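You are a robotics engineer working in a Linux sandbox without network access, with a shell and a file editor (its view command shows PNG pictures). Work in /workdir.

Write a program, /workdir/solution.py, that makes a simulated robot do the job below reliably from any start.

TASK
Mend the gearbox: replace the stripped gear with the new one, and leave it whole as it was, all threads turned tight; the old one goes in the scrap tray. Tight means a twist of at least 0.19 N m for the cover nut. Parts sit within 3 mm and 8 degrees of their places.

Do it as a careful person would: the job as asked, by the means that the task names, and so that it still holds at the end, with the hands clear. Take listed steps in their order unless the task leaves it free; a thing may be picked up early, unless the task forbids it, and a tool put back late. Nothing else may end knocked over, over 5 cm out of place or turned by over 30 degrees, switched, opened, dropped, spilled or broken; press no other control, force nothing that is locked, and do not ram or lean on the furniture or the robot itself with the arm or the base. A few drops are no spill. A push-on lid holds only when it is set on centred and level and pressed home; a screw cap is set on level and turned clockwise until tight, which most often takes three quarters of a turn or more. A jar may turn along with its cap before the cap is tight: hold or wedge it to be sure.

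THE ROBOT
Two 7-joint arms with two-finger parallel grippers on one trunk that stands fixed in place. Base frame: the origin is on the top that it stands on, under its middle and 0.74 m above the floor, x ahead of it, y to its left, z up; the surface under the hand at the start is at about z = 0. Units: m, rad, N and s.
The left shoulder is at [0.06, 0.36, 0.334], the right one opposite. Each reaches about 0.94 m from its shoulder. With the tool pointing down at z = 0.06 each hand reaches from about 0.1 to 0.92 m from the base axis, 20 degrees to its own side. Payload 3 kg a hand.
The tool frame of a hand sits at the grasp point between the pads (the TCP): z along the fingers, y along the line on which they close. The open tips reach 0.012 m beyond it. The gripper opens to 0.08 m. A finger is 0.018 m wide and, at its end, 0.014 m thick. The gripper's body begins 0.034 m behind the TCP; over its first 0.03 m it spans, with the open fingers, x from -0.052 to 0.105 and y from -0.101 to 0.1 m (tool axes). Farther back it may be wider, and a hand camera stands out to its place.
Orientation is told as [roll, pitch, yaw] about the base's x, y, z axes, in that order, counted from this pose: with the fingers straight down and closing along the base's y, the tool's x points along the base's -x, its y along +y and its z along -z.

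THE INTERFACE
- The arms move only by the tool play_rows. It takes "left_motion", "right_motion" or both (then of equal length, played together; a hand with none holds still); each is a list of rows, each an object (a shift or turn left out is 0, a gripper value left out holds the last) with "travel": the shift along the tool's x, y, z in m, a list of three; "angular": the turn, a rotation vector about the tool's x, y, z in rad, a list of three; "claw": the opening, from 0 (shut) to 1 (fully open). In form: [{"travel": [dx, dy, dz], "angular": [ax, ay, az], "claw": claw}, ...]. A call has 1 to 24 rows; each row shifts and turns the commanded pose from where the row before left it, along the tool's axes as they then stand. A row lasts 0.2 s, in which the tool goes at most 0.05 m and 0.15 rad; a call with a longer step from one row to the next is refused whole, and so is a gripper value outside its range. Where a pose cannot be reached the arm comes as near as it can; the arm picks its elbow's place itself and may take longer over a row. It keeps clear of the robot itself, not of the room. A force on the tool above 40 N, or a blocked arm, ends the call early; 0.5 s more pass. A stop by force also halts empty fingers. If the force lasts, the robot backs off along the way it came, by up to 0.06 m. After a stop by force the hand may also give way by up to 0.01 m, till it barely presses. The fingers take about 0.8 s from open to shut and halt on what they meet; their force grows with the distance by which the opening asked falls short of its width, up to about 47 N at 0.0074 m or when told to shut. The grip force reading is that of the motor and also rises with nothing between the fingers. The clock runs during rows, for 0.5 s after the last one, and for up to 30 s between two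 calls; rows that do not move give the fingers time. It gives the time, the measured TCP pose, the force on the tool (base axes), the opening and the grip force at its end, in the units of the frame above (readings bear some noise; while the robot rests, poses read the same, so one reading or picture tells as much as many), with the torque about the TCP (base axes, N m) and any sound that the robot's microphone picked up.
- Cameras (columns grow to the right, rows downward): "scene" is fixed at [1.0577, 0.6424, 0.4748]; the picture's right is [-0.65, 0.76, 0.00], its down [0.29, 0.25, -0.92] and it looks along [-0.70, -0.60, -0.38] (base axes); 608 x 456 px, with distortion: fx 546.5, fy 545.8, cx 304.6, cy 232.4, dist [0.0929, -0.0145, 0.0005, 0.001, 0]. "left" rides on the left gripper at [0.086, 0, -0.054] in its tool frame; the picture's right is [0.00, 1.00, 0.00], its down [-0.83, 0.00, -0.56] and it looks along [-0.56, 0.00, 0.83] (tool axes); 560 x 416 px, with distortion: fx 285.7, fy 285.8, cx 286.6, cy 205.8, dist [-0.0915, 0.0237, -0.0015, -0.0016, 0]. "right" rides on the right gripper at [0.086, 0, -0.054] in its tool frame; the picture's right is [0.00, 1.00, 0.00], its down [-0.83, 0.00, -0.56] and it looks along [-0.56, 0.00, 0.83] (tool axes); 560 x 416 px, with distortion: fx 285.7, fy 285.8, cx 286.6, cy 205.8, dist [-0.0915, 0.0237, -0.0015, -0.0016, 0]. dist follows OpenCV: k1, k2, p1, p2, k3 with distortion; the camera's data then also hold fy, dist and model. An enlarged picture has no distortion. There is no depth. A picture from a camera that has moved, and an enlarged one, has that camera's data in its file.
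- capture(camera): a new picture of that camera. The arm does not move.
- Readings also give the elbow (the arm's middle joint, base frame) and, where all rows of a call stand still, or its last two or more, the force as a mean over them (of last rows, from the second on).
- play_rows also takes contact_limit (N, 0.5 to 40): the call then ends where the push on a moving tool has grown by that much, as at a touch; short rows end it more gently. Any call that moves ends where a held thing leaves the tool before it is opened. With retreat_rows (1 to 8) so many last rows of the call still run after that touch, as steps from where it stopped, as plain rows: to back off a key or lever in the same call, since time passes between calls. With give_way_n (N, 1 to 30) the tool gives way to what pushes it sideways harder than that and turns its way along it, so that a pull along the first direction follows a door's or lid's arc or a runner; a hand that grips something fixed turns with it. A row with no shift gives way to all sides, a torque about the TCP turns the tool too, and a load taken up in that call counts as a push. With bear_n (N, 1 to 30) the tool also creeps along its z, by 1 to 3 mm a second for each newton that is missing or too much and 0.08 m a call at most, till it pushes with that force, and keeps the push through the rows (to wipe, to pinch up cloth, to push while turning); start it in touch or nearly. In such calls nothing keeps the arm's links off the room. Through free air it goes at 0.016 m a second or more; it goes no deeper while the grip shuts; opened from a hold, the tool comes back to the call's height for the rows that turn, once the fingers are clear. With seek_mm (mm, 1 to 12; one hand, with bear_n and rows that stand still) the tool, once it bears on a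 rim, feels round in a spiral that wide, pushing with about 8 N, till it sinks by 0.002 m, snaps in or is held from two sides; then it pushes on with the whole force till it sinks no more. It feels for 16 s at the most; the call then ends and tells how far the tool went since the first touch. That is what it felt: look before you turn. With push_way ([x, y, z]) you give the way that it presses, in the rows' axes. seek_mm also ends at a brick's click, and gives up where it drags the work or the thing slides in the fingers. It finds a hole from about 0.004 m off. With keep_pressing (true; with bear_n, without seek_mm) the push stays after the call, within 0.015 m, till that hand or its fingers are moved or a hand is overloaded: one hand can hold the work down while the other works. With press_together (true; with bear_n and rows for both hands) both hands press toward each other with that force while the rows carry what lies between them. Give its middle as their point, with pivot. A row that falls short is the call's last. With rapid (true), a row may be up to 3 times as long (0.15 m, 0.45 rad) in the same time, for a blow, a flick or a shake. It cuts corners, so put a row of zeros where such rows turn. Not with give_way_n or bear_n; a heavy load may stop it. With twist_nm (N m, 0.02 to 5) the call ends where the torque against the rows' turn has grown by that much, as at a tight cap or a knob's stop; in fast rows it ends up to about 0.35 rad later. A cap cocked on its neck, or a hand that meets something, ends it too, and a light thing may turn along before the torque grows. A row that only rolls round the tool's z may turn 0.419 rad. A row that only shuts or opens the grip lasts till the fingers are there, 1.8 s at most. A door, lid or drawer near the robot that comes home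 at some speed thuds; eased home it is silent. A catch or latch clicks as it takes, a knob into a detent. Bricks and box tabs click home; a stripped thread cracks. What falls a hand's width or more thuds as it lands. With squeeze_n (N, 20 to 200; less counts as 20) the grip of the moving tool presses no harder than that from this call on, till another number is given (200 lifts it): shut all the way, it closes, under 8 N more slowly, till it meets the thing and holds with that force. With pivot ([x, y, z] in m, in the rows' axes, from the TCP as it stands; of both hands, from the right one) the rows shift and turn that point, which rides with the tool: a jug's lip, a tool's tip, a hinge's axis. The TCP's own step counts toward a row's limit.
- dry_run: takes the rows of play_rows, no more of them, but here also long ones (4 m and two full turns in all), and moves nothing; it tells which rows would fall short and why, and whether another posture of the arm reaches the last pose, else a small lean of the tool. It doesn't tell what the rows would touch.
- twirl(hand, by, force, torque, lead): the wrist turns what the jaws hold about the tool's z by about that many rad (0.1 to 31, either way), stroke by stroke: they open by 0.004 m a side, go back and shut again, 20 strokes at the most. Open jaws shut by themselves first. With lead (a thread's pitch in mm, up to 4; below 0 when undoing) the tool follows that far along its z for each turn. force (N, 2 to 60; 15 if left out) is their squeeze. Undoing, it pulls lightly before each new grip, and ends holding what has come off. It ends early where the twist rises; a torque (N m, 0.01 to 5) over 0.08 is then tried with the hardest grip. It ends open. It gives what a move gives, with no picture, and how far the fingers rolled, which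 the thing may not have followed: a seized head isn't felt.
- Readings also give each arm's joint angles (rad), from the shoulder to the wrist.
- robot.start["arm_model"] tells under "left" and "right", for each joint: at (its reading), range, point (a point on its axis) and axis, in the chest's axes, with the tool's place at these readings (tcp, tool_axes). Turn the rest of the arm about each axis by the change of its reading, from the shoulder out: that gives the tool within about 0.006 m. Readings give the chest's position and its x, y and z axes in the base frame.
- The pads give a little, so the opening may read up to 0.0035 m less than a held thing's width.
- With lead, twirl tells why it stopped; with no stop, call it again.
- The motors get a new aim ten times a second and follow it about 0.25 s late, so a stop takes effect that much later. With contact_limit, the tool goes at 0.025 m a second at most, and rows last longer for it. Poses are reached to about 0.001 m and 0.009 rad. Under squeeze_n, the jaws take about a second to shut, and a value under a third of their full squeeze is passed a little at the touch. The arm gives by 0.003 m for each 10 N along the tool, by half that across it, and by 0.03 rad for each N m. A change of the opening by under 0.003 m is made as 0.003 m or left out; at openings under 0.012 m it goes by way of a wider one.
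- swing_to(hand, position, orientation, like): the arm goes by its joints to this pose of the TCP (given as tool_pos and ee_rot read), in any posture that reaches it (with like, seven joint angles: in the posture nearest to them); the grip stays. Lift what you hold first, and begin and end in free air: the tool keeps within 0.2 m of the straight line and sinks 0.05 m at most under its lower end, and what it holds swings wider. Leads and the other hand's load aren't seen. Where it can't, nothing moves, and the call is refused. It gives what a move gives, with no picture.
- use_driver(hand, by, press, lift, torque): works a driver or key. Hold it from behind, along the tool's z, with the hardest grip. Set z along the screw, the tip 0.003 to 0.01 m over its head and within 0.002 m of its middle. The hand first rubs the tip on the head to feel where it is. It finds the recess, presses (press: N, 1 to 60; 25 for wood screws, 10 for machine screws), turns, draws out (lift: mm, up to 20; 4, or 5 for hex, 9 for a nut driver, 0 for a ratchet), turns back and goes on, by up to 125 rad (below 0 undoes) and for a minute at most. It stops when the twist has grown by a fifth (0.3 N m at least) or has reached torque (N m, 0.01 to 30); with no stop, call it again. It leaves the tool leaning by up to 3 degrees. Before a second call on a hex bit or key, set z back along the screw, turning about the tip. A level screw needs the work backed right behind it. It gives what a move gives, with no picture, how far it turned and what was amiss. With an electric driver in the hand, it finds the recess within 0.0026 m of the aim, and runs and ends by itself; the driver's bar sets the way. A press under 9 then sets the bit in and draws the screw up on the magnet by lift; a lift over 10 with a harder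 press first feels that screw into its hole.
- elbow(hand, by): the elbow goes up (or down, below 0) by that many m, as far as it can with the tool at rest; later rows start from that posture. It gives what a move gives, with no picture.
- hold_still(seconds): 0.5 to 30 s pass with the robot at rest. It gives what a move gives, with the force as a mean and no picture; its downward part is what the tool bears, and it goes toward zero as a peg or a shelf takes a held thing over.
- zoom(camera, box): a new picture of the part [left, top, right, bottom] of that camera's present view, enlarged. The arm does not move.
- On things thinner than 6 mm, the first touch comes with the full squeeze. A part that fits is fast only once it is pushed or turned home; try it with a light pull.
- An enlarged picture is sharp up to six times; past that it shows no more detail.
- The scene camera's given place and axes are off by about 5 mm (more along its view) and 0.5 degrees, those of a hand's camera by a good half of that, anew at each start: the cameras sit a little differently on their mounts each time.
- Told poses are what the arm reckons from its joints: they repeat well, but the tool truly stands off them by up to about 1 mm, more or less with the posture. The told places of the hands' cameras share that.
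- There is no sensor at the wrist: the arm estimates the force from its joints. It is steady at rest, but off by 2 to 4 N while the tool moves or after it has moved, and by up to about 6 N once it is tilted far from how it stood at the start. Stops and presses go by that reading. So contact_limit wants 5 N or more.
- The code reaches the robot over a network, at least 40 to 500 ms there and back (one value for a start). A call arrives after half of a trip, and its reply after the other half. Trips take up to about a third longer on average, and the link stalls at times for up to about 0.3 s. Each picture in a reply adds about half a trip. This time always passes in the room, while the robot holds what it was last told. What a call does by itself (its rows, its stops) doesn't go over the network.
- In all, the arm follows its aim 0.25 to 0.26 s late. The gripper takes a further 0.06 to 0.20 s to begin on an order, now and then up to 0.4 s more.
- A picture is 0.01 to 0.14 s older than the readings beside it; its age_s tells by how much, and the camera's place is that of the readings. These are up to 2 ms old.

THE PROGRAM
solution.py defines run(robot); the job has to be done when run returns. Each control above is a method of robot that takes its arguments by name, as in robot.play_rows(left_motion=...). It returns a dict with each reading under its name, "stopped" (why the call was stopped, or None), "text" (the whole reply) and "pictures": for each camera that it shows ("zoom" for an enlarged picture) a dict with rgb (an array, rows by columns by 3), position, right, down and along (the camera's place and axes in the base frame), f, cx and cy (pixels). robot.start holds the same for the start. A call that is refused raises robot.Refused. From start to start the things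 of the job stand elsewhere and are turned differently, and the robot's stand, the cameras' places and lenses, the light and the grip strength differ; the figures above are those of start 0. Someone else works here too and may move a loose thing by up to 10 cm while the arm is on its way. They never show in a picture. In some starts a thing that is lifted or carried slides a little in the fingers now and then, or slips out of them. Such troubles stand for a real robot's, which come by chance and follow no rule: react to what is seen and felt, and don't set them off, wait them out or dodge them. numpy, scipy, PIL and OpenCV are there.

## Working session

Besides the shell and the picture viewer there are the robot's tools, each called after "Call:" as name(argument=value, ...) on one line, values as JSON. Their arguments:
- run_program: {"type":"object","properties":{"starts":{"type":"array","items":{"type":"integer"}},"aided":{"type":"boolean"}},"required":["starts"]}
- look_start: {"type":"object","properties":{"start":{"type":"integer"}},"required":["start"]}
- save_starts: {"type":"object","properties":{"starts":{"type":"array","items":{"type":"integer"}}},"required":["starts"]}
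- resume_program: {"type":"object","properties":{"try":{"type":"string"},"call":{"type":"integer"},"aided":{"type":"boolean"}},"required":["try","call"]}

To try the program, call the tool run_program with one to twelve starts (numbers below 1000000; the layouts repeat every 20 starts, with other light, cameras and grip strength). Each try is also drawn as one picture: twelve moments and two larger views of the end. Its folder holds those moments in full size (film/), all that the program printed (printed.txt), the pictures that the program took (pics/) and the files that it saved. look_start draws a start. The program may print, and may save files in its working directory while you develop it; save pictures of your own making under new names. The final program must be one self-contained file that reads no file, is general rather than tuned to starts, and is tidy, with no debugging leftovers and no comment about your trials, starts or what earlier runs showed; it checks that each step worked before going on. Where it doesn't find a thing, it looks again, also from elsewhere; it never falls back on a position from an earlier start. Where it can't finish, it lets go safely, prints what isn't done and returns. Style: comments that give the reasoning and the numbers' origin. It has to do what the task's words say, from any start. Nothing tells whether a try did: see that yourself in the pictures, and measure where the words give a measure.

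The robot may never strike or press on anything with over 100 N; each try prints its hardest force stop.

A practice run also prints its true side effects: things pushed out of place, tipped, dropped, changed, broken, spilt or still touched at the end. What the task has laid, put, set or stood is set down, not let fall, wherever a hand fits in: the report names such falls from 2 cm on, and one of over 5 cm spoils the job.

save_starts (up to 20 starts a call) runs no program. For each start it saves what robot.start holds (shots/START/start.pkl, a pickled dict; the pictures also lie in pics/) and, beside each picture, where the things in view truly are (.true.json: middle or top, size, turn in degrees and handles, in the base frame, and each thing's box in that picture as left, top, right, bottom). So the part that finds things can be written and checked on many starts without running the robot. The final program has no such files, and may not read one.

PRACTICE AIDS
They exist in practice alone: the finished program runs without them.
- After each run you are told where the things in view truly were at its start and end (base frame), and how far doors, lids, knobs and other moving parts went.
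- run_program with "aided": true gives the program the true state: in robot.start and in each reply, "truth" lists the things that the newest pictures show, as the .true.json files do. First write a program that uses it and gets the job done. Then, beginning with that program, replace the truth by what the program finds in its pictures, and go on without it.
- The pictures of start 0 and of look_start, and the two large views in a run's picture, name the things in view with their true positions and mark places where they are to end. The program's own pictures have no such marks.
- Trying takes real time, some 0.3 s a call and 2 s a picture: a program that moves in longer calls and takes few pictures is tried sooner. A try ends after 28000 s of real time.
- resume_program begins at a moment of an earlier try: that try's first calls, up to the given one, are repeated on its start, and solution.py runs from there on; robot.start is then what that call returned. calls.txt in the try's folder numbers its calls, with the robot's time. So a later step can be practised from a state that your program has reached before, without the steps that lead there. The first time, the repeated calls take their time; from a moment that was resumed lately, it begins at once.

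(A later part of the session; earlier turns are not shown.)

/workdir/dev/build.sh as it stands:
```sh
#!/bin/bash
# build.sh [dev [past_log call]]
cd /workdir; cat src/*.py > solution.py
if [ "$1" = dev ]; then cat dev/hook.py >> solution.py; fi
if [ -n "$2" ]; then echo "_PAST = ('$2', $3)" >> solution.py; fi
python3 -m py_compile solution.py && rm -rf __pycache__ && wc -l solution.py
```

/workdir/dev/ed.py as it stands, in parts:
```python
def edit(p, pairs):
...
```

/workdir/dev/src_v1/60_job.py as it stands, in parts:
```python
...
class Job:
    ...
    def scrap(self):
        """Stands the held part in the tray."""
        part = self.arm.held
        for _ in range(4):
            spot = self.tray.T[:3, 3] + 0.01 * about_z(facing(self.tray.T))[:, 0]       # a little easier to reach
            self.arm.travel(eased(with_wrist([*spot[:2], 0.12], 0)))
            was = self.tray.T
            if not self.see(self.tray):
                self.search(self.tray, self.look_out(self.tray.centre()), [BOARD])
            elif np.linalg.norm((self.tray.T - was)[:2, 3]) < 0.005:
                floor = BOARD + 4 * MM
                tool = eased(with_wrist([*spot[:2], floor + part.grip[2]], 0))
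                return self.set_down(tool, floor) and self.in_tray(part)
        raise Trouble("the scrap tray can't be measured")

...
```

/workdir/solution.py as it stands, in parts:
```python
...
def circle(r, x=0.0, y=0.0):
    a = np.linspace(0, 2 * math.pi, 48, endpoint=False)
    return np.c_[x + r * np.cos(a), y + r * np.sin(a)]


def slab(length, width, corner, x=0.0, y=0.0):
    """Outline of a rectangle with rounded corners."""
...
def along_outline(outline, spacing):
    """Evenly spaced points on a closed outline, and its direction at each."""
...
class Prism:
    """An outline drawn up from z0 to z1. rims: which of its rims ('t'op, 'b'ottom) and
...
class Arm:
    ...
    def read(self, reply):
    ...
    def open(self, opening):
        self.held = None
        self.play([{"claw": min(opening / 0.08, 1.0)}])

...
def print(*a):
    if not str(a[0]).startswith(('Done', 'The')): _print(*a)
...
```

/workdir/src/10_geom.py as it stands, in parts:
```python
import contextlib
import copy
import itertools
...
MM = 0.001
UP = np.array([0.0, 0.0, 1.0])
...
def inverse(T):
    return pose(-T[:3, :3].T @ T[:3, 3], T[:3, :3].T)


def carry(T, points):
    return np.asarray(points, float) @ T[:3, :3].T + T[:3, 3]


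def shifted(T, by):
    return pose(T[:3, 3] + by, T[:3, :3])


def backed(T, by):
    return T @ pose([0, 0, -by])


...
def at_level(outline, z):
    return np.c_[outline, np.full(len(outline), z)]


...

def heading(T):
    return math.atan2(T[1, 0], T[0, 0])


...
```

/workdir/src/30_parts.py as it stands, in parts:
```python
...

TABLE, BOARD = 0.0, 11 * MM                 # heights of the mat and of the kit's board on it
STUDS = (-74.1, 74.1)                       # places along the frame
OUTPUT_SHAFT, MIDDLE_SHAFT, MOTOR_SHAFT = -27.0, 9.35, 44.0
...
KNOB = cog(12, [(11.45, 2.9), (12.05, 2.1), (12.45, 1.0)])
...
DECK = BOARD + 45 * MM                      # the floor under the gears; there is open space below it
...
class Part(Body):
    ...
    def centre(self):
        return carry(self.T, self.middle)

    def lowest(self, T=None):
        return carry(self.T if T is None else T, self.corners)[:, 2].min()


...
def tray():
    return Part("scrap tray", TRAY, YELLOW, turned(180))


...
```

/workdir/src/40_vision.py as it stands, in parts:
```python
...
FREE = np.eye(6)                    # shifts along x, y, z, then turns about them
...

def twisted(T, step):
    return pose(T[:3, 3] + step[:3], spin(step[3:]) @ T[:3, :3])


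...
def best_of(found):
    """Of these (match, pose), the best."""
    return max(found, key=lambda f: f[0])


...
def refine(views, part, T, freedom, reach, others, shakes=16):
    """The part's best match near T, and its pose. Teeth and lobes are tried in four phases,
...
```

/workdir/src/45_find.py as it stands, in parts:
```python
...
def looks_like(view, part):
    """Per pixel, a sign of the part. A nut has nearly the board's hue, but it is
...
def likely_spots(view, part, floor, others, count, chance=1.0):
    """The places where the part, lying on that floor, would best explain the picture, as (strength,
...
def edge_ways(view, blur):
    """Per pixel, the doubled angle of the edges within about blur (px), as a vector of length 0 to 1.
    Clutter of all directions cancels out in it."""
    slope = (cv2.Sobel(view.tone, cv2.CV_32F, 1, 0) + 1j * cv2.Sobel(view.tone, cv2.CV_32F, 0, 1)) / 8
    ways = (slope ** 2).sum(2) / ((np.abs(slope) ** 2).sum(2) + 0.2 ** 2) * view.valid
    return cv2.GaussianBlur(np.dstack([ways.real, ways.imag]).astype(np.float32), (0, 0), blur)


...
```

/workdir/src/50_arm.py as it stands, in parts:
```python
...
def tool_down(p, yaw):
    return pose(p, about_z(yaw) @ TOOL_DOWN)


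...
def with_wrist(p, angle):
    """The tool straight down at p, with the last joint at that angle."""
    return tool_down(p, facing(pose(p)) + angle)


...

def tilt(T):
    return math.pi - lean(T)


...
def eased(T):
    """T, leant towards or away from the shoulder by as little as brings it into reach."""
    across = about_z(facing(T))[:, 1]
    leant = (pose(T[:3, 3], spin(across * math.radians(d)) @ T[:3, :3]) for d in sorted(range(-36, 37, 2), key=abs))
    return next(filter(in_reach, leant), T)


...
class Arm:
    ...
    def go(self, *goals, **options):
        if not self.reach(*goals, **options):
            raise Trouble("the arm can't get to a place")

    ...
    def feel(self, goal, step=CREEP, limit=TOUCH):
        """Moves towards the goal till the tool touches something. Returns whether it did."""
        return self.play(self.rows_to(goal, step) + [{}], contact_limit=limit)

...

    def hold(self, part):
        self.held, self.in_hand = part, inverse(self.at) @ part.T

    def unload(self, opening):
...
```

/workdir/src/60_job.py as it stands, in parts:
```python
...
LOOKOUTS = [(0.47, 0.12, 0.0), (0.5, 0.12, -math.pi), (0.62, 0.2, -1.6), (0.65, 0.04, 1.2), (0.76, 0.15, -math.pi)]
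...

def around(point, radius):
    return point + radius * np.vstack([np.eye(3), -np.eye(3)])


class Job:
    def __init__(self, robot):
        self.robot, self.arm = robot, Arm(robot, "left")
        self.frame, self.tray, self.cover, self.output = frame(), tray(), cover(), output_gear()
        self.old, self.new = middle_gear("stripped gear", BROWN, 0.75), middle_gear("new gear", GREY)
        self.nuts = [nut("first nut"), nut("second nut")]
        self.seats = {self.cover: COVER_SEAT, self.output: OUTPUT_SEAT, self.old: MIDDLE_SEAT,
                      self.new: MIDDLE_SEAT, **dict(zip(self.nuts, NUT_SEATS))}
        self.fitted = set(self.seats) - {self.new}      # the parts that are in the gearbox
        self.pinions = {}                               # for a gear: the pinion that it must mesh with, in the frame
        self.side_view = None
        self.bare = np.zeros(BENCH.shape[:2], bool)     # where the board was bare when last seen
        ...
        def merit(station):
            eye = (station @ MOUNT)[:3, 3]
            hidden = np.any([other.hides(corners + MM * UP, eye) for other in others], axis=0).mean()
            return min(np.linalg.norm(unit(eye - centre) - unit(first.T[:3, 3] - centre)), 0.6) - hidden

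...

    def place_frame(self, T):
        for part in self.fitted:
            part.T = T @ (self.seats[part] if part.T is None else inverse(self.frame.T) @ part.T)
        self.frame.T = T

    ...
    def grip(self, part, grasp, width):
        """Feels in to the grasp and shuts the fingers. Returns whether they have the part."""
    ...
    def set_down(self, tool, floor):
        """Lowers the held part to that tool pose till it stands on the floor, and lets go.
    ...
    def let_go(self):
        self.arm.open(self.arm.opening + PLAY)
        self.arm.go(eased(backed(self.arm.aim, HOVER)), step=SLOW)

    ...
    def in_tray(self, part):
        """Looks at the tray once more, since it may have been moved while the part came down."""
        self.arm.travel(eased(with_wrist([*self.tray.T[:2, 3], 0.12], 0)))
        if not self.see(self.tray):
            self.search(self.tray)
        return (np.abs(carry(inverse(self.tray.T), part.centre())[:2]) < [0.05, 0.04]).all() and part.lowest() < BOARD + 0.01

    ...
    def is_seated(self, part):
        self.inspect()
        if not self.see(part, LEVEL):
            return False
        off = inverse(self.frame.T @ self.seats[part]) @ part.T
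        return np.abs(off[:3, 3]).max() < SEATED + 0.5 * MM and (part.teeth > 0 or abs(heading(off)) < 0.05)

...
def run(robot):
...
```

```bash
cd /workdir; sed -n 341,700p src/60_job.py
```

```text
            if grasp is not None:
                settled = sightings > 1 or sightings and alike(backed(grasp, HOVER), self.arm.aim, 0.01, 0.3)
                self.arm.travel(backed(grasp, HOVER), width + PLAY)
                if settled:
                    return grasp, width
                # If the part is hidden from here, the search that has just found it will have to do.
                if self.see(part, LEVEL if part in self.fitted else FREE) or searched:
                    sightings += 1
                    continue
            if part in self.fitted and attempt == 0:
                self.find_gearbox(self.look_out(self.frame.centre()))
            else:
                self.search(part)
                sightings, searched = 0, True
        raise Trouble(f"the hand can't get at the {part.name}")

    def take(self, part):
        """Grips the part and lifts it clear. Returns False, with the hand open, if it is stuck."""
        missed = []
        for _ in range(6):
            grasp, width = self.approach(part, missed)
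            if self.grip(part, grasp, width):
                break
            missed.append(grasp)
            self.arm.go(backed(self.arm.aim, HOVER), step=SLOW)
        else:
            raise Trouble(f"the {part.name} can't be gripped")
        fitted = part in self.fitted
        if fitted and part in self.nuts:
            self.unscrew(part)
        self.fitted.discard(part)
        self.arm.hold(part)
        way = self.way_out(part)
        clear = shifted(self.arm.aim, way)
        for _ in range(2):
            if not self.arm.feel(clear, 4 * MM, 2 * TOUCH):
                return True
            self.arm.feel(shifted(self.arm.aim, -3 * MM * unit(way)))
        self.let_go()
        if fitted:
            self.fitted.add(part)
        return False

    def grip(self, part, grasp, width):
        """Feels in to the grasp and shuts the fingers. Returns whether they have the part."""
        screwed = part in self.nuts and part in self.fitted
        self.arm.feel(grasp, 4 * MM, 2 * TOUCH)
        if not alike(self.arm.at, grasp, 3 * MM, 0.05) or screwed and not self.centre_on(part, WRIST_LOW):
            return False
        self.arm.shut(200 if screwed else SQUEEZE)
        if not max(width - 8 * MM, EMPTY) < self.arm.opening < width + 4 * MM:
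            self.arm.open(width + PLAY)
            return False
        return True

    def way_out(self, part):
        """The shift that takes the gripped part clear: back along the hand, till it is over the
        studs' tips if it is in the gearbox, and more flatly if it lies under the deck."""
        back = -self.arm.aim[:3, 2]
        if part.lowest() > DECK - 0.01:
            return back * max(OVER_STUDS - part.lowest(), 0.01) / back[2]
        ways = [unit(back * [1, 1, rise]) for rise in (1, 0.5, 0.2, 0.05)]
        corners = carry(part.T, part.corners) + 3 * MM * UP
        return 0.03 * min(ways, key=lambda way: self.frame.hides(corners, part.centre() + way).sum())

    def unscrew(self, part):
        """Turns the gripped nut off its stud, and ends holding it."""
        for _ in range(14):
            # The hand rises with the nut as far as the thread goes.
            rising = self.arm.aim[2, 3] - part.grip[2] < THREAD_TOP - LEAD * STROKE / 2
            self.arm.roll(-STROKE, -LEAD * STROKE * rising)
            low, height = self.arm.aim, self.arm.at[2, 3]
            # Drawn up by 3 mm, the hand rises by 2 mm or more with a free nut. With one that is still on
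            # the thread it doesn't rise, and its pull of under 10 N is too little to lift the gearbox's end.
            if not rising:
                self.arm.play(self.arm.rows_to(shifted(low, 3 * MM * UP), 1 * MM) + [{}])
            risen = self.arm.at[2, 3] - height
            pull = -self.arm.unload(part.width + 9 * MM)[0]
            if not rising:
                self.arm.go(low)
                if risen > 1 * MM and pull < 3:
                    self.arm.shut()
                    part.T = self.arm.at @ pose(R=TOOL_DOWN) @ pose(-part.grip)
                    return
            self.arm.roll(STROKE)
            self.arm.shut()
        raise Trouble(f"the {part.name} doesn't come off")

    def set_down(self, tool, floor):
        """Lowers the held part to that tool pose till it stands on the floor, and lets go.
        Returns False, and still holds the part, if something is in the way."""
        part, above = self.arm.held, self.arm.aim
        doubt = 4 * MM if self.see_held() else 0.025
        tool = shifted(tool, UP * (floor - part.lowest(tool @ self.arm.in_hand)))
        # The mat is 11 mm below the board, should the part have missed that.
        if not self.arm.feel(shifted(tool, (doubt + MM) * UP), 4 * MM) and not self.arm.feel(shifted(tool, -16 * MM * UP)):
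            raise Trouble(f"the {part.name} finds nothing to stand on")
        if self.arm.at[2, 3] - tool[2, 3] > doubt:
            self.arm.go(above, step=SLOW)
            return False
        self.let_go()
        if 0.03 < lean(part.T) < TIPS_UP:
            part.T = stood(part.T, floor)
        if not self.see(part):
            self.search(part)
        return True

    def let_go(self):
        self.arm.open(self.arm.opening + PLAY)
        self.arm.go(eased(backed(self.arm.aim, HOVER)), step=SLOW)

    def park(self):
        """Puts the held part on the board."""
        part, tool = self.arm.held, self.parking()
        self.arm.travel(shifted(tool, HOVER * UP))
        if self.set_down(tool, BOARD):
            return True
        self.bare &= np.linalg.norm(BENCH - tool[:2, 3], axis=2) > part.radius
        return False

    def scrap(self):
        """Stands the held part in the tray."""
        part, floor = self.arm.held, BOARD + 4 * MM
        if not self.sits_true(part):
            self.park()
            return False
        for _ in range(4):
            spot = self.tray.T[:3, 3] + 0.01 * about_z(facing(self.tray.T))[:, 0]       # a little easier to reach
            self.arm.travel(eased(with_wrist([*spot[:2], 0.12], 0)))
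            was = self.tray.T
            if not self.see(self.tray):
                self.search(self.tray)
            elif np.linalg.norm((self.tray.T - was)[:2, 3]) < 0.005:
                return self.set_down(eased(with_wrist([*spot[:2], floor + part.grip[2]], 0)), floor) and self.in_tray(part)
        raise Trouble("the scrap tray can't be measured")

    def in_tray(self, part):
        """Looks at the tray once more, since it may have been moved while the part came down."""
        self.arm.travel(eased(with_wrist([*self.tray.T[:2, 3], 0.12], 0)))
        if not self.see(self.tray):
            self.search(self.tray)
        return (np.abs(carry(inverse(self.tray.T), part.centre())[:2]) < [0.05, 0.04]).all() and part.lowest() < BOARD + 0.01

    # ---- Putting together ------------------------------------------------------------

    def seat_tool(self, part):
        """The tool pose that puts the held part on its seat."""
        seat = self.frame.T @ self.seats[part]
        if part in self.nuts:
            tool = with_wrist(seat[:3, 3], WRIST_HIGH - 0.03)
            return shifted(tool, seat[:3, 3] - (tool @ self.arm.in_hand)[:3, 3])
        if part in self.pinions:
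            seat = meshing(seat, part.teeth, self.frame.T @ self.pinions[part])
        turns = np.linspace(0, 2 * math.pi, part.teeth or 1, endpoint=False)
        tools = [seat @ pose(R=about_z(turn)) @ inverse(self.arm.in_hand) for turn in turns]
        return self.handiest([(0, tool, part.width) for tool in tools], part)[0]

    def sits_true(self, part):
        """Whether the held part hangs as it was gripped, near enough to be fitted."""
        in_hand = self.arm.in_hand
        off = carry(in_hand, part.grip)
        return lean(in_hand) > math.pi - 0.07 and np.abs(off).max() < 5 * MM

    def over_seat(self, part):
        """Brings the held part to 9 mm over the studs' tips, in line with its seat. Returns the tool
        pose on the seat, or None if the part must be gripped afresh."""
        for _ in range(3):
            tool = self.seat_tool(part) if self.sits_true(part) else None
            if tool is None:
                break
            # Right under the cover, the frame would be hidden from the camera.
            across = self.frame.T[:3, 1]
            aside = across * math.copysign(0.08 * (part is self.cover), (self.arm.aim - self.frame.T)[:3, 3] @ across)
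            self.arm.travel(shifted(tool, aside + UP * (CARRY - tool[2, 3])))
            if not self.see_frame():
                self.find_gearbox(self.look_out(self.frame.centre()))
                continue
            tool = self.seat_tool(part) if self.see_held() and self.sits_true(part) else None
            if tool is not None:
                self.arm.travel(shifted(tool, UP * (OVER_STUDS - BOARD - self.seats[part][2, 3])))
            return tool
        return None

    def fit_in(self):
        """Lowers the held gear or cover onto its seat."""
        part = self.arm.held
        tool = self.over_seat(part)
        if tool is None:
            self.park()
            return False
        above = self.arm.aim
        self.arm.feel(shifted(tool, -4 * MM * UP))
        # A gear stops 8 mm short on another's teeth, and by far more on its shaft's tip.
        # The cover, which has only about 0.7 mm of play, stops 3 mm short on the shafts and 14 on the studs.
        on_tip = 12 * MM if part.teeth else 1.2 * MM
        for _ in range(2):
            if self.arm.at[2, 3] - tool[2, 3] > on_tip:
                self.arm.seek()
                tool = shifted(tool, (self.arm.at - tool)[:3, 3] * [1, 1, 0])
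        # Should tooth have landed on tooth, the gear is turned by quarters of a tooth.
        for quarter in (1, -1, 2):
            if SEATED < self.arm.at[2, 3] - tool[2, 3] < on_tip:
                turned = pose(tool[:3, 3], about_z(quarter * math.pi / 2 / part.teeth) @ tool[:3, :3])
                self.arm.go(shifted(turned, UP * (self.arm.aim[2, 3] + 3 * MM - tool[2, 3])), step=SLOW)
                self.arm.feel(shifted(turned, -4 * MM * UP))
        if self.arm.at[2, 3] - tool[2, 3] > SEATED:
            self.arm.feel(shifted(self.arm.aim, UP * (above - self.arm.aim)[2, 3]), 4 * MM, 2 * TOUCH)
            return False
        self.let_go()
        self.fitted.add(part)
        return self.is_seated(part)

    def is_seated(self, part):
        self.inspect()
        if not self.see(part, LEVEL):
            return False
        off = inverse(self.frame.T @ self.seats[part]) @ part.T
        return np.abs(off[:3, 3]).max() < SEATED + 0.5 * MM and (part.teeth > 0 or abs(heading(off)) < 0.05)

    def see_pinion(self, gear, shape, T):
        """Notes how the pinion at T stands, with which the gear will have to mesh."""
        view = self.arm.look(around(carry(T, [0, 0, shape[0].z1]), 0.018))
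        others = [Body([prism for prism in p.shape if prism.rims], p.T) for p in self.others(None)]
        self.pinions[gear] = inverse(self.frame.T) @ tooth_phase([view], shape, T, others)[1]

    def screw_on(self):
        """Sets the held nut on its stud and turns it tight."""
        part = self.arm.held
        tool = self.over_seat(part)
        if tool is None:
            self.park()
            return False
        # The nut slips 4 mm over the stud's point, and rests on the thread 6 mm above its seat.
        above = self.arm.aim
        self.arm.feel(tool, 1 * MM)
        if self.arm.at[2, 3] - tool[2, 3] > 8 * MM:
            self.arm.seek()
        if self.arm.at[2, 3] - tool[2, 3] > 8 * MM:
            self.arm.go(above, step=SLOW)
            return False
        # The first stroke, about the nut's own axis, catches the thread. Then the hand is centred on it.
        self.arm.roll(STROKE, LEAD * STROKE + 0.5 * MM, 0.14, self.arm.in_hand[:3, 3] * [1, 1, 0])
        self.arm.open(part.width + 14 * MM)
        self.fitted.add(part)
        tight = self.centre_on(part, WRIST_HIGH) and self.run_down(part)
        # A nut that has jammed on the way is tight too, so its height is checked.
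        seat = BOARD + self.seats[part][2, 3]
        if tight:
            part.T = shifted(part.T, UP * (seat - part.T[2, 3]))
            tight = self.centre_on(part, WRIST_LOW) and part.T[2, 3] < seat + SEATED + 0.5 * MM
        self.arm.go(backed(self.arm.aim, HOVER), step=SLOW)
        return tight

    def run_down(self, part):
        """Turns the nut between the open fingers down its thread. Returns whether it came tight."""
        turned = STROKE
        while turned < 10 * 2 * math.pi:
            # The thread is five turns long at least. From there on the hand turns slowly, since the stop comes late.
            early, start = turned + STROKE < 5.1 * 2 * math.pi, wrist_angle(self.arm.aim)
            stroke = start - WRIST_LOW
            self.arm.shut(SQUEEZE if early else 200)
            if early:
                self.arm.roll(stroke, LEAD * stroke)
            elif self.arm.roll(stroke - 0.15, LEAD * stroke * (turned < 6 * 2 * math.pi), 0.08, twist_nm=0.25):
                # The reading ripples by as much as stopped the turn, so the nut's twist is measured afresh.
                self.arm.roll(0.12, rate=0.06)
            if self.arm.unload(part.width + 9 * MM)[1] > TIGHT and not early:
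                return True
            turned += start - wrist_angle(self.arm.aim)
            if wrist_angle(self.arm.aim) < WRIST_LOW + 1:
                self.arm.roll(wrist_angle(self.arm.aim) - WRIST_HIGH)
        return False

    # ---- The steps -------------------------------------------------------------------

    def bring(self, part, put):
        """Takes the part and puts it away with put, which tells whether that worked."""
        for _ in range(12):
            try:
                if (self.arm.held or self.take(part)) and put():
                    return
            except Slipped:
                print(f"The {part.name} has slipped out of the fingers.")
                self.arm.open(part.width + PLAY)
                self.search(part)
        raise Trouble(f"the {part.name} won't go to its place")

    def fit_new_gear(self):
        self.inspect()
        self.see_pinion(self.new, MOTOR_PINION, self.frame.T @ pose([MOTOR_SHAFT * MM, 0, 0]))
        self.bring(self.new, self.fit_in)

    def fit_output_gear(self):
        self.see_pinion(self.output, MIDDLE_PINION, self.new.T)
        self.bring(self.output, self.fit_in)

    def steps(self):
        return [("find the things", self.survey),
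                *[(f"take the {n.name} off", lambda n=n: self.bring(n, self.park)) for n in self.nuts],
                ("take the cover off", lambda: self.bring(self.cover, self.park)),
                ("take the output gear out", lambda: self.bring(self.output, self.park)),
                ("put the stripped gear in the tray", lambda: self.bring(self.old, self.scrap)),
                ("fit the new gear", self.fit_new_gear),
                ("fit the output gear", self.fit_output_gear),
                ("fit the cover", lambda: self.bring(self.cover, self.fit_in)),
                *[(f"screw the {n.name} tight", lambda n=n: self.bring(n, self.screw_on)) for n in self.nuts]]

    def withdraw(self):
        """Puts down whatever is still held, and takes the hand clear."""
        with contextlib.suppress(Trouble, Slipped, self.robot.Refused):
            if self.arm.held:
                self.park()
        with contextlib.suppress(Trouble, Slipped, self.robot.Refused):
            if not self.arm.held:
                self.arm.open(self.arm.opening + 10 * MM)
            self.arm.go(eased(shifted(self.arm.aim, UP * (0.28 - self.arm.aim[2, 3]))))


def run(robot):
    job = Job(robot)
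    steps = job.steps()
    for done, (name, step) in enumerate(steps):
        try:
            step()
        except (Trouble, robot.Refused) as why:
            print(f"Stopped, because {why}. Not done: {'; '.join(name for name, _ in steps[done:])}.")
            break
        print(f"Done: {name}.")
    job.withdraw()
```

```bash
cd /workdir; dev/tl.sh 023_start134 200 212; cat dev/tl.sh; awk 'length>120' src/*.py | wc -l; python3 -m pyflakes --version 2>&1 | head -1
```

```text
200 [park>set_down] rows 3 p 458.2 -20.3 35.8 r 0.019 0.016 -1.042 F 0 2 -0 Tz 0.17 w 0.0219 q7 0.188 
201 [park>set_down] rows 5 p 457.8 -20.0 76.0 r 0.010 0.014 -1.044 F -0 1 -2 Tz 0.02 w 0.0219 q7 0.122 
202 [bring>park] rows 11 p 338.9 88.9 165.1 r 0.005 -0.005 -1.569 F -1 2 -1 Tz 0.03 w 0.0219 q7 -1.04 
203 [bring>park] rows 5 p 337.6 88.0 75.2 r 0.010 0.005 -1.569 F -0 0 -2 Tz 0.4 w 0.0219 q7 -0.379 
204 [set_down>see_held] capture {'camera': 'left'}
      refine<see_held cover 0.54 at [337.53  83.37  50.53] head -90.2 lean 1.6
      refine<see_held cover 0.54 at [337.53  83.37  50.53] head -90.2 lean 1.6
      refine<see_held cover 0.54 at [337.52  83.37  50.53] head -90.2 lean 1.6
205 [park>set_down] rows 10 conta=6 p 338.2 88.7 41.8 r 0.010 0.005 -1.569 F 0 2 -1 Tz 0.19 w 0.0219 q7 -0.188 
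206 [park>set_down] rows 12 conta=6 p 338.2 88.8 35.9 r 0.012 0.012 -1.566 F -0 1 -1 Tz 0.08 w 0.0219 q7 -0.154 stops so far: 1, the hardest at 40 N stopped in row 6 : th
207 [park>set_down] rows 3 p 338.1 88.8 36.0 r 0.012 0.012 -1.566 F -1 1 -1 Tz 0.07 w 0.0219 q7 -0.154 stops so far: 1, the hardest at 40 N
208 [set_down>let_go] rows 1 p 338.2 88.8 36.0 r 0.012 0.012 -1.566 F -1 1 1 Tz 0.06 w 0.0378 q7 -0.154 stops so far: 1, the hardest at 40 N
209 [set_down>let_go] rows 5 p 337.2 88.3 81.2 r 0.012 0.012 -1.566 F 0 0 -1 Tz -0.19 w 0.0378 q7 -0.414 stops so far: 1, the hardest at 40 N
      refine<see cover 0.59 at [338.27  84.53  10.99] head -89.6 lean 0.6
      find<see cover 0.59 at [338.27  84.55  11.01] head -89.6 lean 0.6
      grasp output gear lean 0 at [563. 113.  82.]: [563. 113.  93.] tilt 0 cam 0.00 q7 0.46 w 20.5
211 [take>approach] rows 18 p 563.0 113.6 164.7 r 0.002 0.004 0.000 F -2 1 -1 Tz 0.17 w 0.0378 q7 0.682 stops so far: 1, the hardest at 40 N
212 [take>approach] rows 3 p 563.5 113.3 138.4 r -0.006 -0.002 0.000 F -1 2 1 Tz 0.16 w 0.0378 q7 0.717 stops so far: 1, the hardest at 40 N
#!/bin/bash
# tl.sh run from to : compact log excerpt
awk -v a=$2 -v b=${3:-9999} '/^[0-9]/{n=$1} n>=a&&n<=b' /workdir/runs/$1/log.txt | grep -v "\] zoom" | sed 's/\[[a-z_>]*>\([a-z_]*>[a-z_]*\)\]/[\1]/; s/ | in tool.*//; s/(left hand)//; s/| t [0-9]* //; s/the force on the tool changed by as much.*/touch/' | cut -c1-${W:-170}
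14
python3.13: No module named pyflakes
```

```bash
cd /workdir; cat dev/hook.py; cat dev/inj1.py; cat dev/ed.py
```

```text
# ======== development only: log every call and reply ========
import pickle as _pk, time as _time, sys as _sys, traceback as _tb
_run = run
def _line(name, kw, r):
    side = 'right' if 'right_motion' in kw else 'left'
    rows = kw.get(side + '_motion')
    opts = {k: v for k, v in kw.items() if not k.endswith('_motion')}
    if 'clock' not in r: return '%s %s' % (name, opts)
    return '%s %s %s| t %.0f p %s r %s F %s Tz %s w %s q7 %s %s' % (name.replace('play_rows', 'rows'), len(rows) if rows else '', ''.join('%s=%s ' % (k[:5], v) for k, v in opts.items()), r['clock'], '%.1f %.1f %.1f' % tuple(np.array(r[side+'_tool_pos']) / MM), '%.3f %.3f %.3f' % tuple(r[side+'_ee_rot']), '%.0f %.0f %.0f' % tuple(r[side+'_force']), r[side+'_wrist_torque'][2], r[side+'_gripper_width'], r[side+'_joint angles'][6],
        ' '.join(l for l in r['text'].split('\n') if not l.startswith(('clock', 'left_', 'right_', 'chest', 'truth', 'left joints', 'right joints')))[:200])
def _strip(r):
    r = dict(r); r['pictures'] = {k: {**v, 'rgb': cv2.imencode('.png', v['rgb'])[1].tobytes()} for k, v in r.get('pictures', {}).items()}; return r
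def _unstrip(r):
    r = dict(r); r['pictures'] = {k: {**v, 'rgb': cv2.imdecode(np.frombuffer(v['rgb'], np.uint8), 1)} for k, v in r['pictures'].items()}; return r
def _records(path):
    out = []
    with open(path, 'rb') as f:
        while True:
            try: out.append(_pk.load(f))
            except EOFError: return out
class _Log:
    def __init__(s, robot, past=()):
        s.r, s.n, s.past = robot, 0, list(past)
        s.Refused = robot.Refused
        s.start = _unstrip(s.past[0][2]) if s.past else robot.start
        s.f = open('log.pkl', 'wb'); s.t = open('log.txt', 'w', buffering=1)
        _pk.dump(('start', {}, _strip(s.start)), s.f)
    def __getattr__(s, name):
        def call(**kw):
            s.n += 1
            if s.n < len(s.past):
                assert s.past[s.n][0] == name, (s.n, name, s.past[s.n][0]); r = _unstrip(s.past[s.n][2])
            else: r = getattr(s.r, name)(**kw)
            _pk.dump((name, kw, _strip(r)), s.f); s.f.flush()
            s.t.write('%d [%s] %s\n' % (s.n, '>'.join(f.name for f in _tb.extract_stack()[:-1] if f.name in vars(Job))[-28:], _line(name, kw, r)))
            return r
        return call
def _watch(log, name):
    f = globals()[name]
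    def g(*a, **k):
        out = f(*a, **k); caller = _sys._getframe(1).f_code.co_name
        if caller != 'find':
            part = a[1]; T = out[1]; v = a[0][0] if isinstance(a[0], list) else a[0]
            rel = inverse(v.tool) @ T
            log.t.write('      %s<%s %s %.2f at %s head %.1f lean %.1f | in tool %s\n' % (name, caller, getattr(part, 'name', ''), out[0], np.round(T[:3, 3] / MM, 2), math.degrees(heading(T)), math.degrees(lean(T)), np.round(rel[:3, 3] / MM, 2)))
            if _SHOW: _SHOW(log.n, name, caller, a, out)
        return out
    globals()[name] = g
_SHOW = None
_PAST = None
def run(robot):
    np.set_printoptions(suppress=True)
    log = _Log(robot, _records(_PAST[0])[:_PAST[1] + 1] if _PAST else ())
    for name in ('refine', 'find', 'tooth_phase'): _watch(log, name)
    _gf = Job.grasp_for
    def gf(self, part, missed):
        g, w = _gf(self, part, missed); log.t.write("      grasp %s lean %.0f at %s: %s\n" % (part.name, math.degrees(lean(part.T)), np.round(part.centre() / MM), None if g is None else "%s tilt %.0f cam %.2f q7 %.2f w %.1f" % (np.round(g[:3, 3] / MM), math.degrees(tilt(g)), g[2, 0], wrist_angle(g), w / MM))); return g, w
    Job.grasp_for = gf
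    c = calibrate
    def cal(*a):
        m = c(*a); d = inverse(MOUNT) @ m; log.t.write('      mount %s %s\n' % (np.round(d[:3, 3] / MM, 2), np.round(turn_vector(d[:3, :3]), 4))); return m
    globals()['calibrate'] = cal
    t = _time.process_time()
    try: _run(log)
    finally: print('calls', log.n, 'cpu %.0f' % (_time.process_time() - t))

# ---- slip injector ----
class _Slippery:
    """Opens the claw in mid-carry now and then, to imitate a slip."""
    def __init__(s, robot, p, seed, most, only=None):
        s.r, s.p, s.dice, s.most, s.only = robot, p, np.random.default_rng(seed), most, only
        s.start, s.Refused, s.left, s.was = robot.start, robot.Refused, None, None
    def __getattr__(s, name): return getattr(s.r, name)
    def play_rows(s, **kw):
        arm, rows = _JOB.arm, kw.get('left_motion')
        if arm.held is not s.was:
            s.was = arm.held
            go = arm.held is not None and s.most > 0 and s.dice.random() < s.p and (s.only is None or any(o in arm.held.name for o in s.only))
            s.left = int(s.dice.integers(*_WHEN)) if go else None
        if rows and s.left is not None and arm.held is not None and 'claw' not in rows[0] and 'bear_n' not in kw:
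            if s.left < len(rows) and arm.held.lowest() > BOARD + 4 * MM or s.left < len(rows) and s.left > 2:
                k = s.left; s.left = None; s.most -= 1
                rows = [dict(r) for r in rows[:k + 3]] + [{}]
                rows[k]['claw'] = min(1.0, (arm.opening + 0.012) / 0.08)
                s.r.play_rows(**{**kw, 'left_motion': rows[:24]})
                r = s.r.play_rows(left_motion=[{'claw': 0.0}])
                print('  [injected slip of the %s at %s]' % (arm.held.name, np.round(r['left_tool_pos'], 3)))
                return {**r, 'stopped': 'injected'}
            s.left = max(s.left - len(rows), 0)
        return s.r.play_rows(**kw)
_INJECT, _JOB, _WHEN = None, None, (5, 48)
_job_init, _logged_run = Job.__init__, run
def _init(self, robot):
    global _JOB
    _JOB = self; _job_init(self, robot)
Job.__init__ = _init
def run(robot):
    if _INJECT:
        seed = int(abs(robot.start['left_tool_pos'][0]) * 1e4 + robot.start['pictures']['left']['f'] * 100) + _INJECT[0]
        robot = _Slippery(robot, _INJECT[1], seed, *_INJECT[2:])
    _logged_run(robot)
_INJECT = (3, 0.6, 3, ['nut', 'cover'])
_print = print
def print(*a):
    if not str(a[0]).startswith(('Done', 'The')): _print(*a)
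_WHEN = (4, 28)
def edit(p, pairs):
    p='/workdir/'+p; s=open(p).read()
    for a,b in pairs:
        if isinstance(a,tuple):
            i=s.index(a[0]); j=s.index(a[1],i) if a[1] else len(s); s=s[:i]+b+s[j:]
        else:
            assert s.count(a)==1,(p,a,s.count(a)); s=s.replace(a,b)
    open(p,'w').write(s)
```

```bash
cd /workdir; dev/build.sh; awk 'length>120 {print FILENAME":"FNR": "$0}' src/*.py; python3 - <<'E'
import ast,re,collections
s=open('/workdir/solution.py').read(); t=ast.parse(s)
defs=[]
for n in ast.walk(t):
    if isinstance(n,(ast.FunctionDef,ast.ClassDef)): defs.append(n.name)
for n in t.body:
    if isinstance(n,ast.Assign):
        for x in ast.walk(n.targets[0]):
            if isinstance(x,ast.Name): defs.append(x.id)
    if isinstance(n,(ast.Import,ast.ImportFrom)): defs+= [a.asname or a.name for a in n.names]
use=collections.Counter()
for n in ast.walk(t):
    if isinstance(n,ast.Name) and isinstance(n.ctx,ast.Load): use[n.id]+=1
    if isinstance(n,ast.Attribute) and isinstance(n.ctx,ast.Load): use[n.attr]+=1
print([d for d in defs if not use[d]])
attrs={n.attr for n in ast.walk(t) if isinstance(n,ast.Attribute) and isinstance(n.ctx,ast.Store)}
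print([a for a in attrs if not use[a]])
for f in ast.walk(t):
    if isinstance(f,ast.FunctionDef):
        st={n.id for n in ast.walk(f) if isinstance(n,ast.Name) and isinstance(n.ctx,ast.Store)}|{a.arg for a in f.args.args}
        ld={n.id for n in ast.walk(f) if isinstance(n,ast.Name) and isinstance(n.ctx,ast.Load)}
        if st-ld-{'_','self'}: print(f.name, st-ld-{'_','self'})
print([f.name for f in ast.walk(t) if isinstance(f,ast.FunctionDef) and not ast.get_docstring(f)])
E
```

```text
1691 solution.py
src/30_parts.py:23:          Prism(slab(59.5, 22.2, 8, -8.6), 5, 18.3, 3, "tu", [(circle(3.15, x), 18) for x in (OUTPUT_SHAFT, MIDDLE_SHAFT)])]
src/30_parts.py:24: NUT = [Prism(circle(7.35), 0, 10.8, 1, "bu", [(circle(4), 0)]), Prism(KNOB, 10.8, 23.8, 1, "tbu", [(circle(4.3), 23.8)])]
src/30_parts.py:27: OUTPUT_GEAR = [Prism(OUTPUT_WHEEL, 0, 7.7, 1, "tbu", [(circle(4), 0)]), Prism(circle(10.5), 7.7, 23.9, 1, "tu", [(circle(3.35), 23.9)])]
src/30_parts.py:75:         self.corners = np.vstack([at_level(along_outline(p.outline, 4 * MM)[0], z) for p in shape for z in (p.z0, p.z1)])
src/45_find.py:75:     return merit.max() / (len(points) + 0.25 * sum(len(prism.edges) for prism in part.rough)), shifted(T, shifts[merit.argmax()])
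src/45_find.py:94:     ways, signs = edge_ways(rough, 1.0 if part.teeth else 1.5), np.minimum(looks_like(rough, part), 1).astype(np.float32)
src/60_job.py:54:         for dip, yaw in [*itertools.product((0, -20), (-90, 90)), *itertools.product((0, -20), (0, 180, -45, 135, 45, -135))]:
src/60_job.py:63:         for station in close + [eased(tool_down([x, y, 0.3], yaw)) for x, y, yaw in LOOKOUTS[first:] + LOOKOUTS[:first]]:
src/60_job.py:75:         high = [spot for rise in (0.005, 0.027, 0.048) for spot in likely_spots(view, part, DECK + rise, others, 2, chance * on_frame)]
src/60_job.py:116:         part.T = best_of(refine([first, second], part, shifted(S, centre - carry(S, part.middle)), FREE, 2 * MM, others, 0)
src/60_job.py:247:         self.fence = np.array([(x, edge - 0.3 * z, z) for x in np.arange(0.1, 1, 0.01) for z in np.arange(0, 0.3, 0.01)])
src/60_job.py:436:         if not self.arm.feel(shifted(tool, (doubt + MM) * UP), 4 * MM) and not self.arm.feel(shifted(tool, -16 * MM * UP)):
src/60_job.py:474:                 return self.set_down(eased(with_wrist([*spot[:2], floor + part.grip[2]], 0)), floor) and self.in_tray(part)
src/60_job.py:482:         return (np.abs(carry(inverse(self.tray.T), part.centre())[:2]) < [0.05, 0.04]).all() and part.lowest() < BOARD + 0.01
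['run', 'TABLE']
[]
['pose', 'spin', 'about_z', 'turn_vector', 'inverse', 'carry', 'shifted', 'backed', 'alike', 'at_level', 'unit', 'wrap', 'heading', 'circle', 'nut', 'middle_gear', 'output_gear', 'cover', 'frame', 'tray', 'twisted', 'tool_down', 'tilt', 'around', 'run', '__init__', '__init__', 'hides', '__init__', 'centre', 'lowest', '__init__', 'take', 'colours', 'pixel', 'sampled', '__init__', 'read', 'go', 'shut', 'open', 'hold', '__init__', 'others', 'obstacles', 'place_frame', 'noting', 'let_go', 'is_seated', 'fit_new_gear', 'fit_output_gear', 'steps', 'misfit', 'merit', 'free']
```

```bash
cd /workdir; cp -r src dev/src_v2; python3 - <<'E'
exec(open('dev/ed.py').read())
edit('src/10_geom.py',[
("import contextlib\n",'''"""Mends the gearbox with the left arm.

The two nuts, the cover and the output gear are taken off and stood on the board, the stripped gear
is stood in the scrap tray, and the new gear and those parts go back on in the reverse order.

Each part is found by drawing the edges of its shape onto the hand camera's pictures. It is measured
again just before it is gripped, in the fingers, and where it has been put. Every contact is made by
feel. A part that has been moved or has slipped is looked for, and stood up if it lies on its side.
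"""
import contextlib
'''),
('''def carry(T, points):
''','''def carry(T, points):
    """Points given in the frame T, in the frame that T is given in."""
'''),
('''def backed(T, by):
''','''def backed(T, by):
    """A tool pose, drawn back along the fingers."""
'''),
('''def heading(T):
''','''def heading(T):
    """The bearing of T's x axis."""
'''),
])
edit('src/30_parts.py',[
("TABLE, BOARD = 0.0, 11 * MM                 # heights of the mat and of the kit's board on it",
 "BOARD = 11 * MM                             # height of the kit's board, which lies on a mat at z = 0"),
("""         Prism(slab(59.5, 22.2, 8, -8.6), 5, 18.3, 3, "tu", [(circle(3.15, x), 18) for x in (OUTPUT_SHAFT, MIDDLE_SHAFT)])]
""","""         Prism(slab(59.5, 22.2, 8, -8.6), 5, 18.3, 3, "tu",
               [(circle(3.15, x), 18) for x in (OUTPUT_SHAFT, MIDDLE_SHAFT)])]
"""),
("""NUT = [Prism(circle(7.35), 0, 10.8, 1, "bu", [(circle(4), 0)]), Prism(KNOB""","""NUT = [Prism(circle(7.35), 0, 10.8, 1, "bu", [(circle(4), 0)]),
       Prism(KNOB"""),
("""[(circle(4), 0)]), Prism(circle(10.5), 7.7""","""[(circle(4), 0)]),
               Prism(circle(10.5), 7.7"""),
("""        self.corners = np.vstack([at_level(along_outline(p.outline, 4 * MM)[0], z) for p in shape for z in (p.z0, p.z1)])
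""","""        self.corners = np.vstack([at_level(along_outline(prism.outline, 4 * MM)[0], z)
                                  for prism in shape for z in (prism.z0, prism.z1)])
"""),
("""    def lowest(self, T=None):
""","""    def lowest(self, T=None):
        \"\"\"The height of its lowest point, as it lies or at T.\"\"\"
"""),
])
edit('src/40_vision.py',[
("""def twisted(T, step):
""","""def twisted(T, step):
    \"\"\"T after a small step: a shift, and a turn about its own origin.\"\"\"
"""),
])
edit('src/45_find.py',[
("""    return merit.max() / (len(points) + 0.25 * sum(len(prism.edges) for prism in part.rough)), shifted(T, shifts[merit.argmax()])
""","""    # A pose that shows only a few edges mustn't win by them.
    count = len(points) + 0.25 * sum(len(prism.edges) for prism in part.rough)
    return merit.max() / count, shifted(T, shifts[merit.argmax()])
"""),
("""    ways, signs = edge_ways(rough, 1.0 if part.teeth else 1.5), np.minimum(looks_like(rough, part), 1).astype(np.float32)
""","""    ways = edge_ways(rough, 1.0 if part.teeth else 1.5)
    signs = np.minimum(looks_like(rough, part), 1).astype(np.float32)
"""),
])
edit('src/50_arm.py',[
("""def tilt(T):
""","""def tilt(T):
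    \"\"\"Angle between a tool pose's fingers and straight down.\"\"\"
"""),
("""    def hold(self, part):
""","""    def hold(self, part):
        \"\"\"From now on the part's pose follows the tool's.\"\"\"
"""),
])
edit('src/60_job.py',[
("""def around(point, radius):
""","""def around(point, radius):
    \"\"\"Six points that span a ball.\"\"\"
"""),
("""class Job:
""","""class Job:
    \"\"\"What is known of the things on the bench, and what the arm does with them.\"\"\"

"""),
("""        for dip, yaw in [*itertools.product((0, -20), (-90, 90)), *itertools.product((0, -20), (0, 180, -45, 135, 45, -135))]:
""","""        across, rest = (itertools.product((0, -20), yaws) for yaws in ((-90, 90), (0, 180, -45, 135, 45, -135)))
        for dip, yaw in [*across, *rest]:
"""),
("""        for station in close + [eased(tool_down([x, y, 0.3], yaw)) for x, y, yaw in LOOKOUTS[first:] + LOOKOUTS[:first]]:
""","""        wide = [eased(tool_down([x, y, 0.3], yaw)) for x, y, yaw in LOOKOUTS[first:] + LOOKOUTS[:first]]
        for station in close + wide:
"""),
("""        high = [spot for rise in (0.005, 0.027, 0.048) for spot in likely_spots(view, part, DECK + rise, others, 2, chance * on_frame)]
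""","""        high = [spot for rise in (0.005, 0.027, 0.048)         # on the deck, on the gears, on the cover
                for spot in likely_spots(view, part, DECK + rise, others, 2, chance * on_frame)]
"""),
("""        part.T = best_of(refine([first, second], part, shifted(S, centre - carry(S, part.middle)), FREE, 2 * MM, others, 0)
                         for S in (T, again))[1]
""","""        starts = [shifted(S, centre - carry(S, part.middle)) for S in (T, again)]
        part.T = best_of(refine([first, second], part, S, FREE, 2 * MM, others, shakes=0) for S in starts)[1]
"""),
("""    def place_frame(self, T):
""","""    def place_frame(self, T):
        \"\"\"Notes the frame's new pose; what is fitted in it has moved with it.\"\"\"
"""),
("""        self.fence = np.array([(x, edge - 0.3 * z, z) for x in np.arange(0.1, 1, 0.01) for z in np.arange(0, 0.3, 0.01)])
""","""        self.fence = np.array([(x, edge - 0.3 * z, z)
                               for x in np.arange(0.1, 1, 0.01) for z in np.arange(0, 0.3, 0.01)])
"""),
("""        # The mat is 11 mm below the board, should the part have missed that.
        if not self.arm.feel(shifted(tool, (doubt + MM) * UP), 4 * MM) and not self.arm.feel(shifted(tool, -16 * MM * UP)):
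""","""        # The mat is 11 mm below the board, should the part have missed that. Both are hard, so the last bit is slow.
        if not (self.arm.feel(shifted(tool, (doubt + MM) * UP), 4 * MM)
                or self.arm.feel(shifted(tool, -16 * MM * UP), 1.5 * MM)):
"""),
("""                return self.set_down(eased(with_wrist([*spot[:2], floor + part.grip[2]], 0)), floor) and self.in_tray(part)
""","""                tool = eased(with_wrist([*spot[:2], floor + part.grip[2]], 0))
                return self.set_down(tool, floor) and self.in_tray(part)
"""),
("""        return (np.abs(carry(inverse(self.tray.T), part.centre())[:2]) < [0.05, 0.04]).all() and part.lowest() < BOARD + 0.01
""","""        within_walls = (np.abs(carry(inverse(self.tray.T), part.centre())[:2]) < [0.05, 0.04]).all()
        return within_walls and part.lowest() < BOARD + 0.01
"""),
("""    def is_seated(self, part):
""","""    def is_seated(self, part):
        \"\"\"Looks whether the part sits in the frame as it did at the start.\"\"\"
"""),
("""        for _ in range(12):
            try:
""","""        for _ in range(20):         # standing a fallen part up again may take several goes
            try:
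"""),
(("    def withdraw(self):","def run(robot):"),'''    def lower(self):
        """For want of a better place, stands the held part on whatever is right below it."""
        self.arm.feel(shifted(self.arm.aim, -UP * (self.arm.held.lowest() + 5 * MM)))
        self.let_go()

    def withdraw(self):
        """Puts down whatever is still held, and takes the hand clear."""
        for put in (self.park, self.lower):
            with contextlib.suppress(Trouble, Slipped, self.robot.Refused):
                if self.arm.held:
                    put()
        with contextlib.suppress(Trouble, Slipped, self.robot.Refused):
            if not self.arm.held:
                self.arm.open(self.arm.opening + 10 * MM)
            self.arm.go(eased(shifted(self.arm.aim, UP * (0.28 - self.arm.aim[2, 3]))))


'''),
])
E
dev/build.sh dev; awk 'length>120 {print FILENAME":"FNR": "$0}' src/*.py; tail -5 solution.py
```

```text
1835 solution.py
def run(robot):
    if _INJECT:
        seed = int(abs(robot.start['left_tool_pos'][0]) * 1e4 + robot.start['pictures']['left']['f'] * 100) + _INJECT[0]
        robot = _Slippery(robot, _INJECT[1], seed, *_INJECT[2:])
    _logged_run(robot)
```

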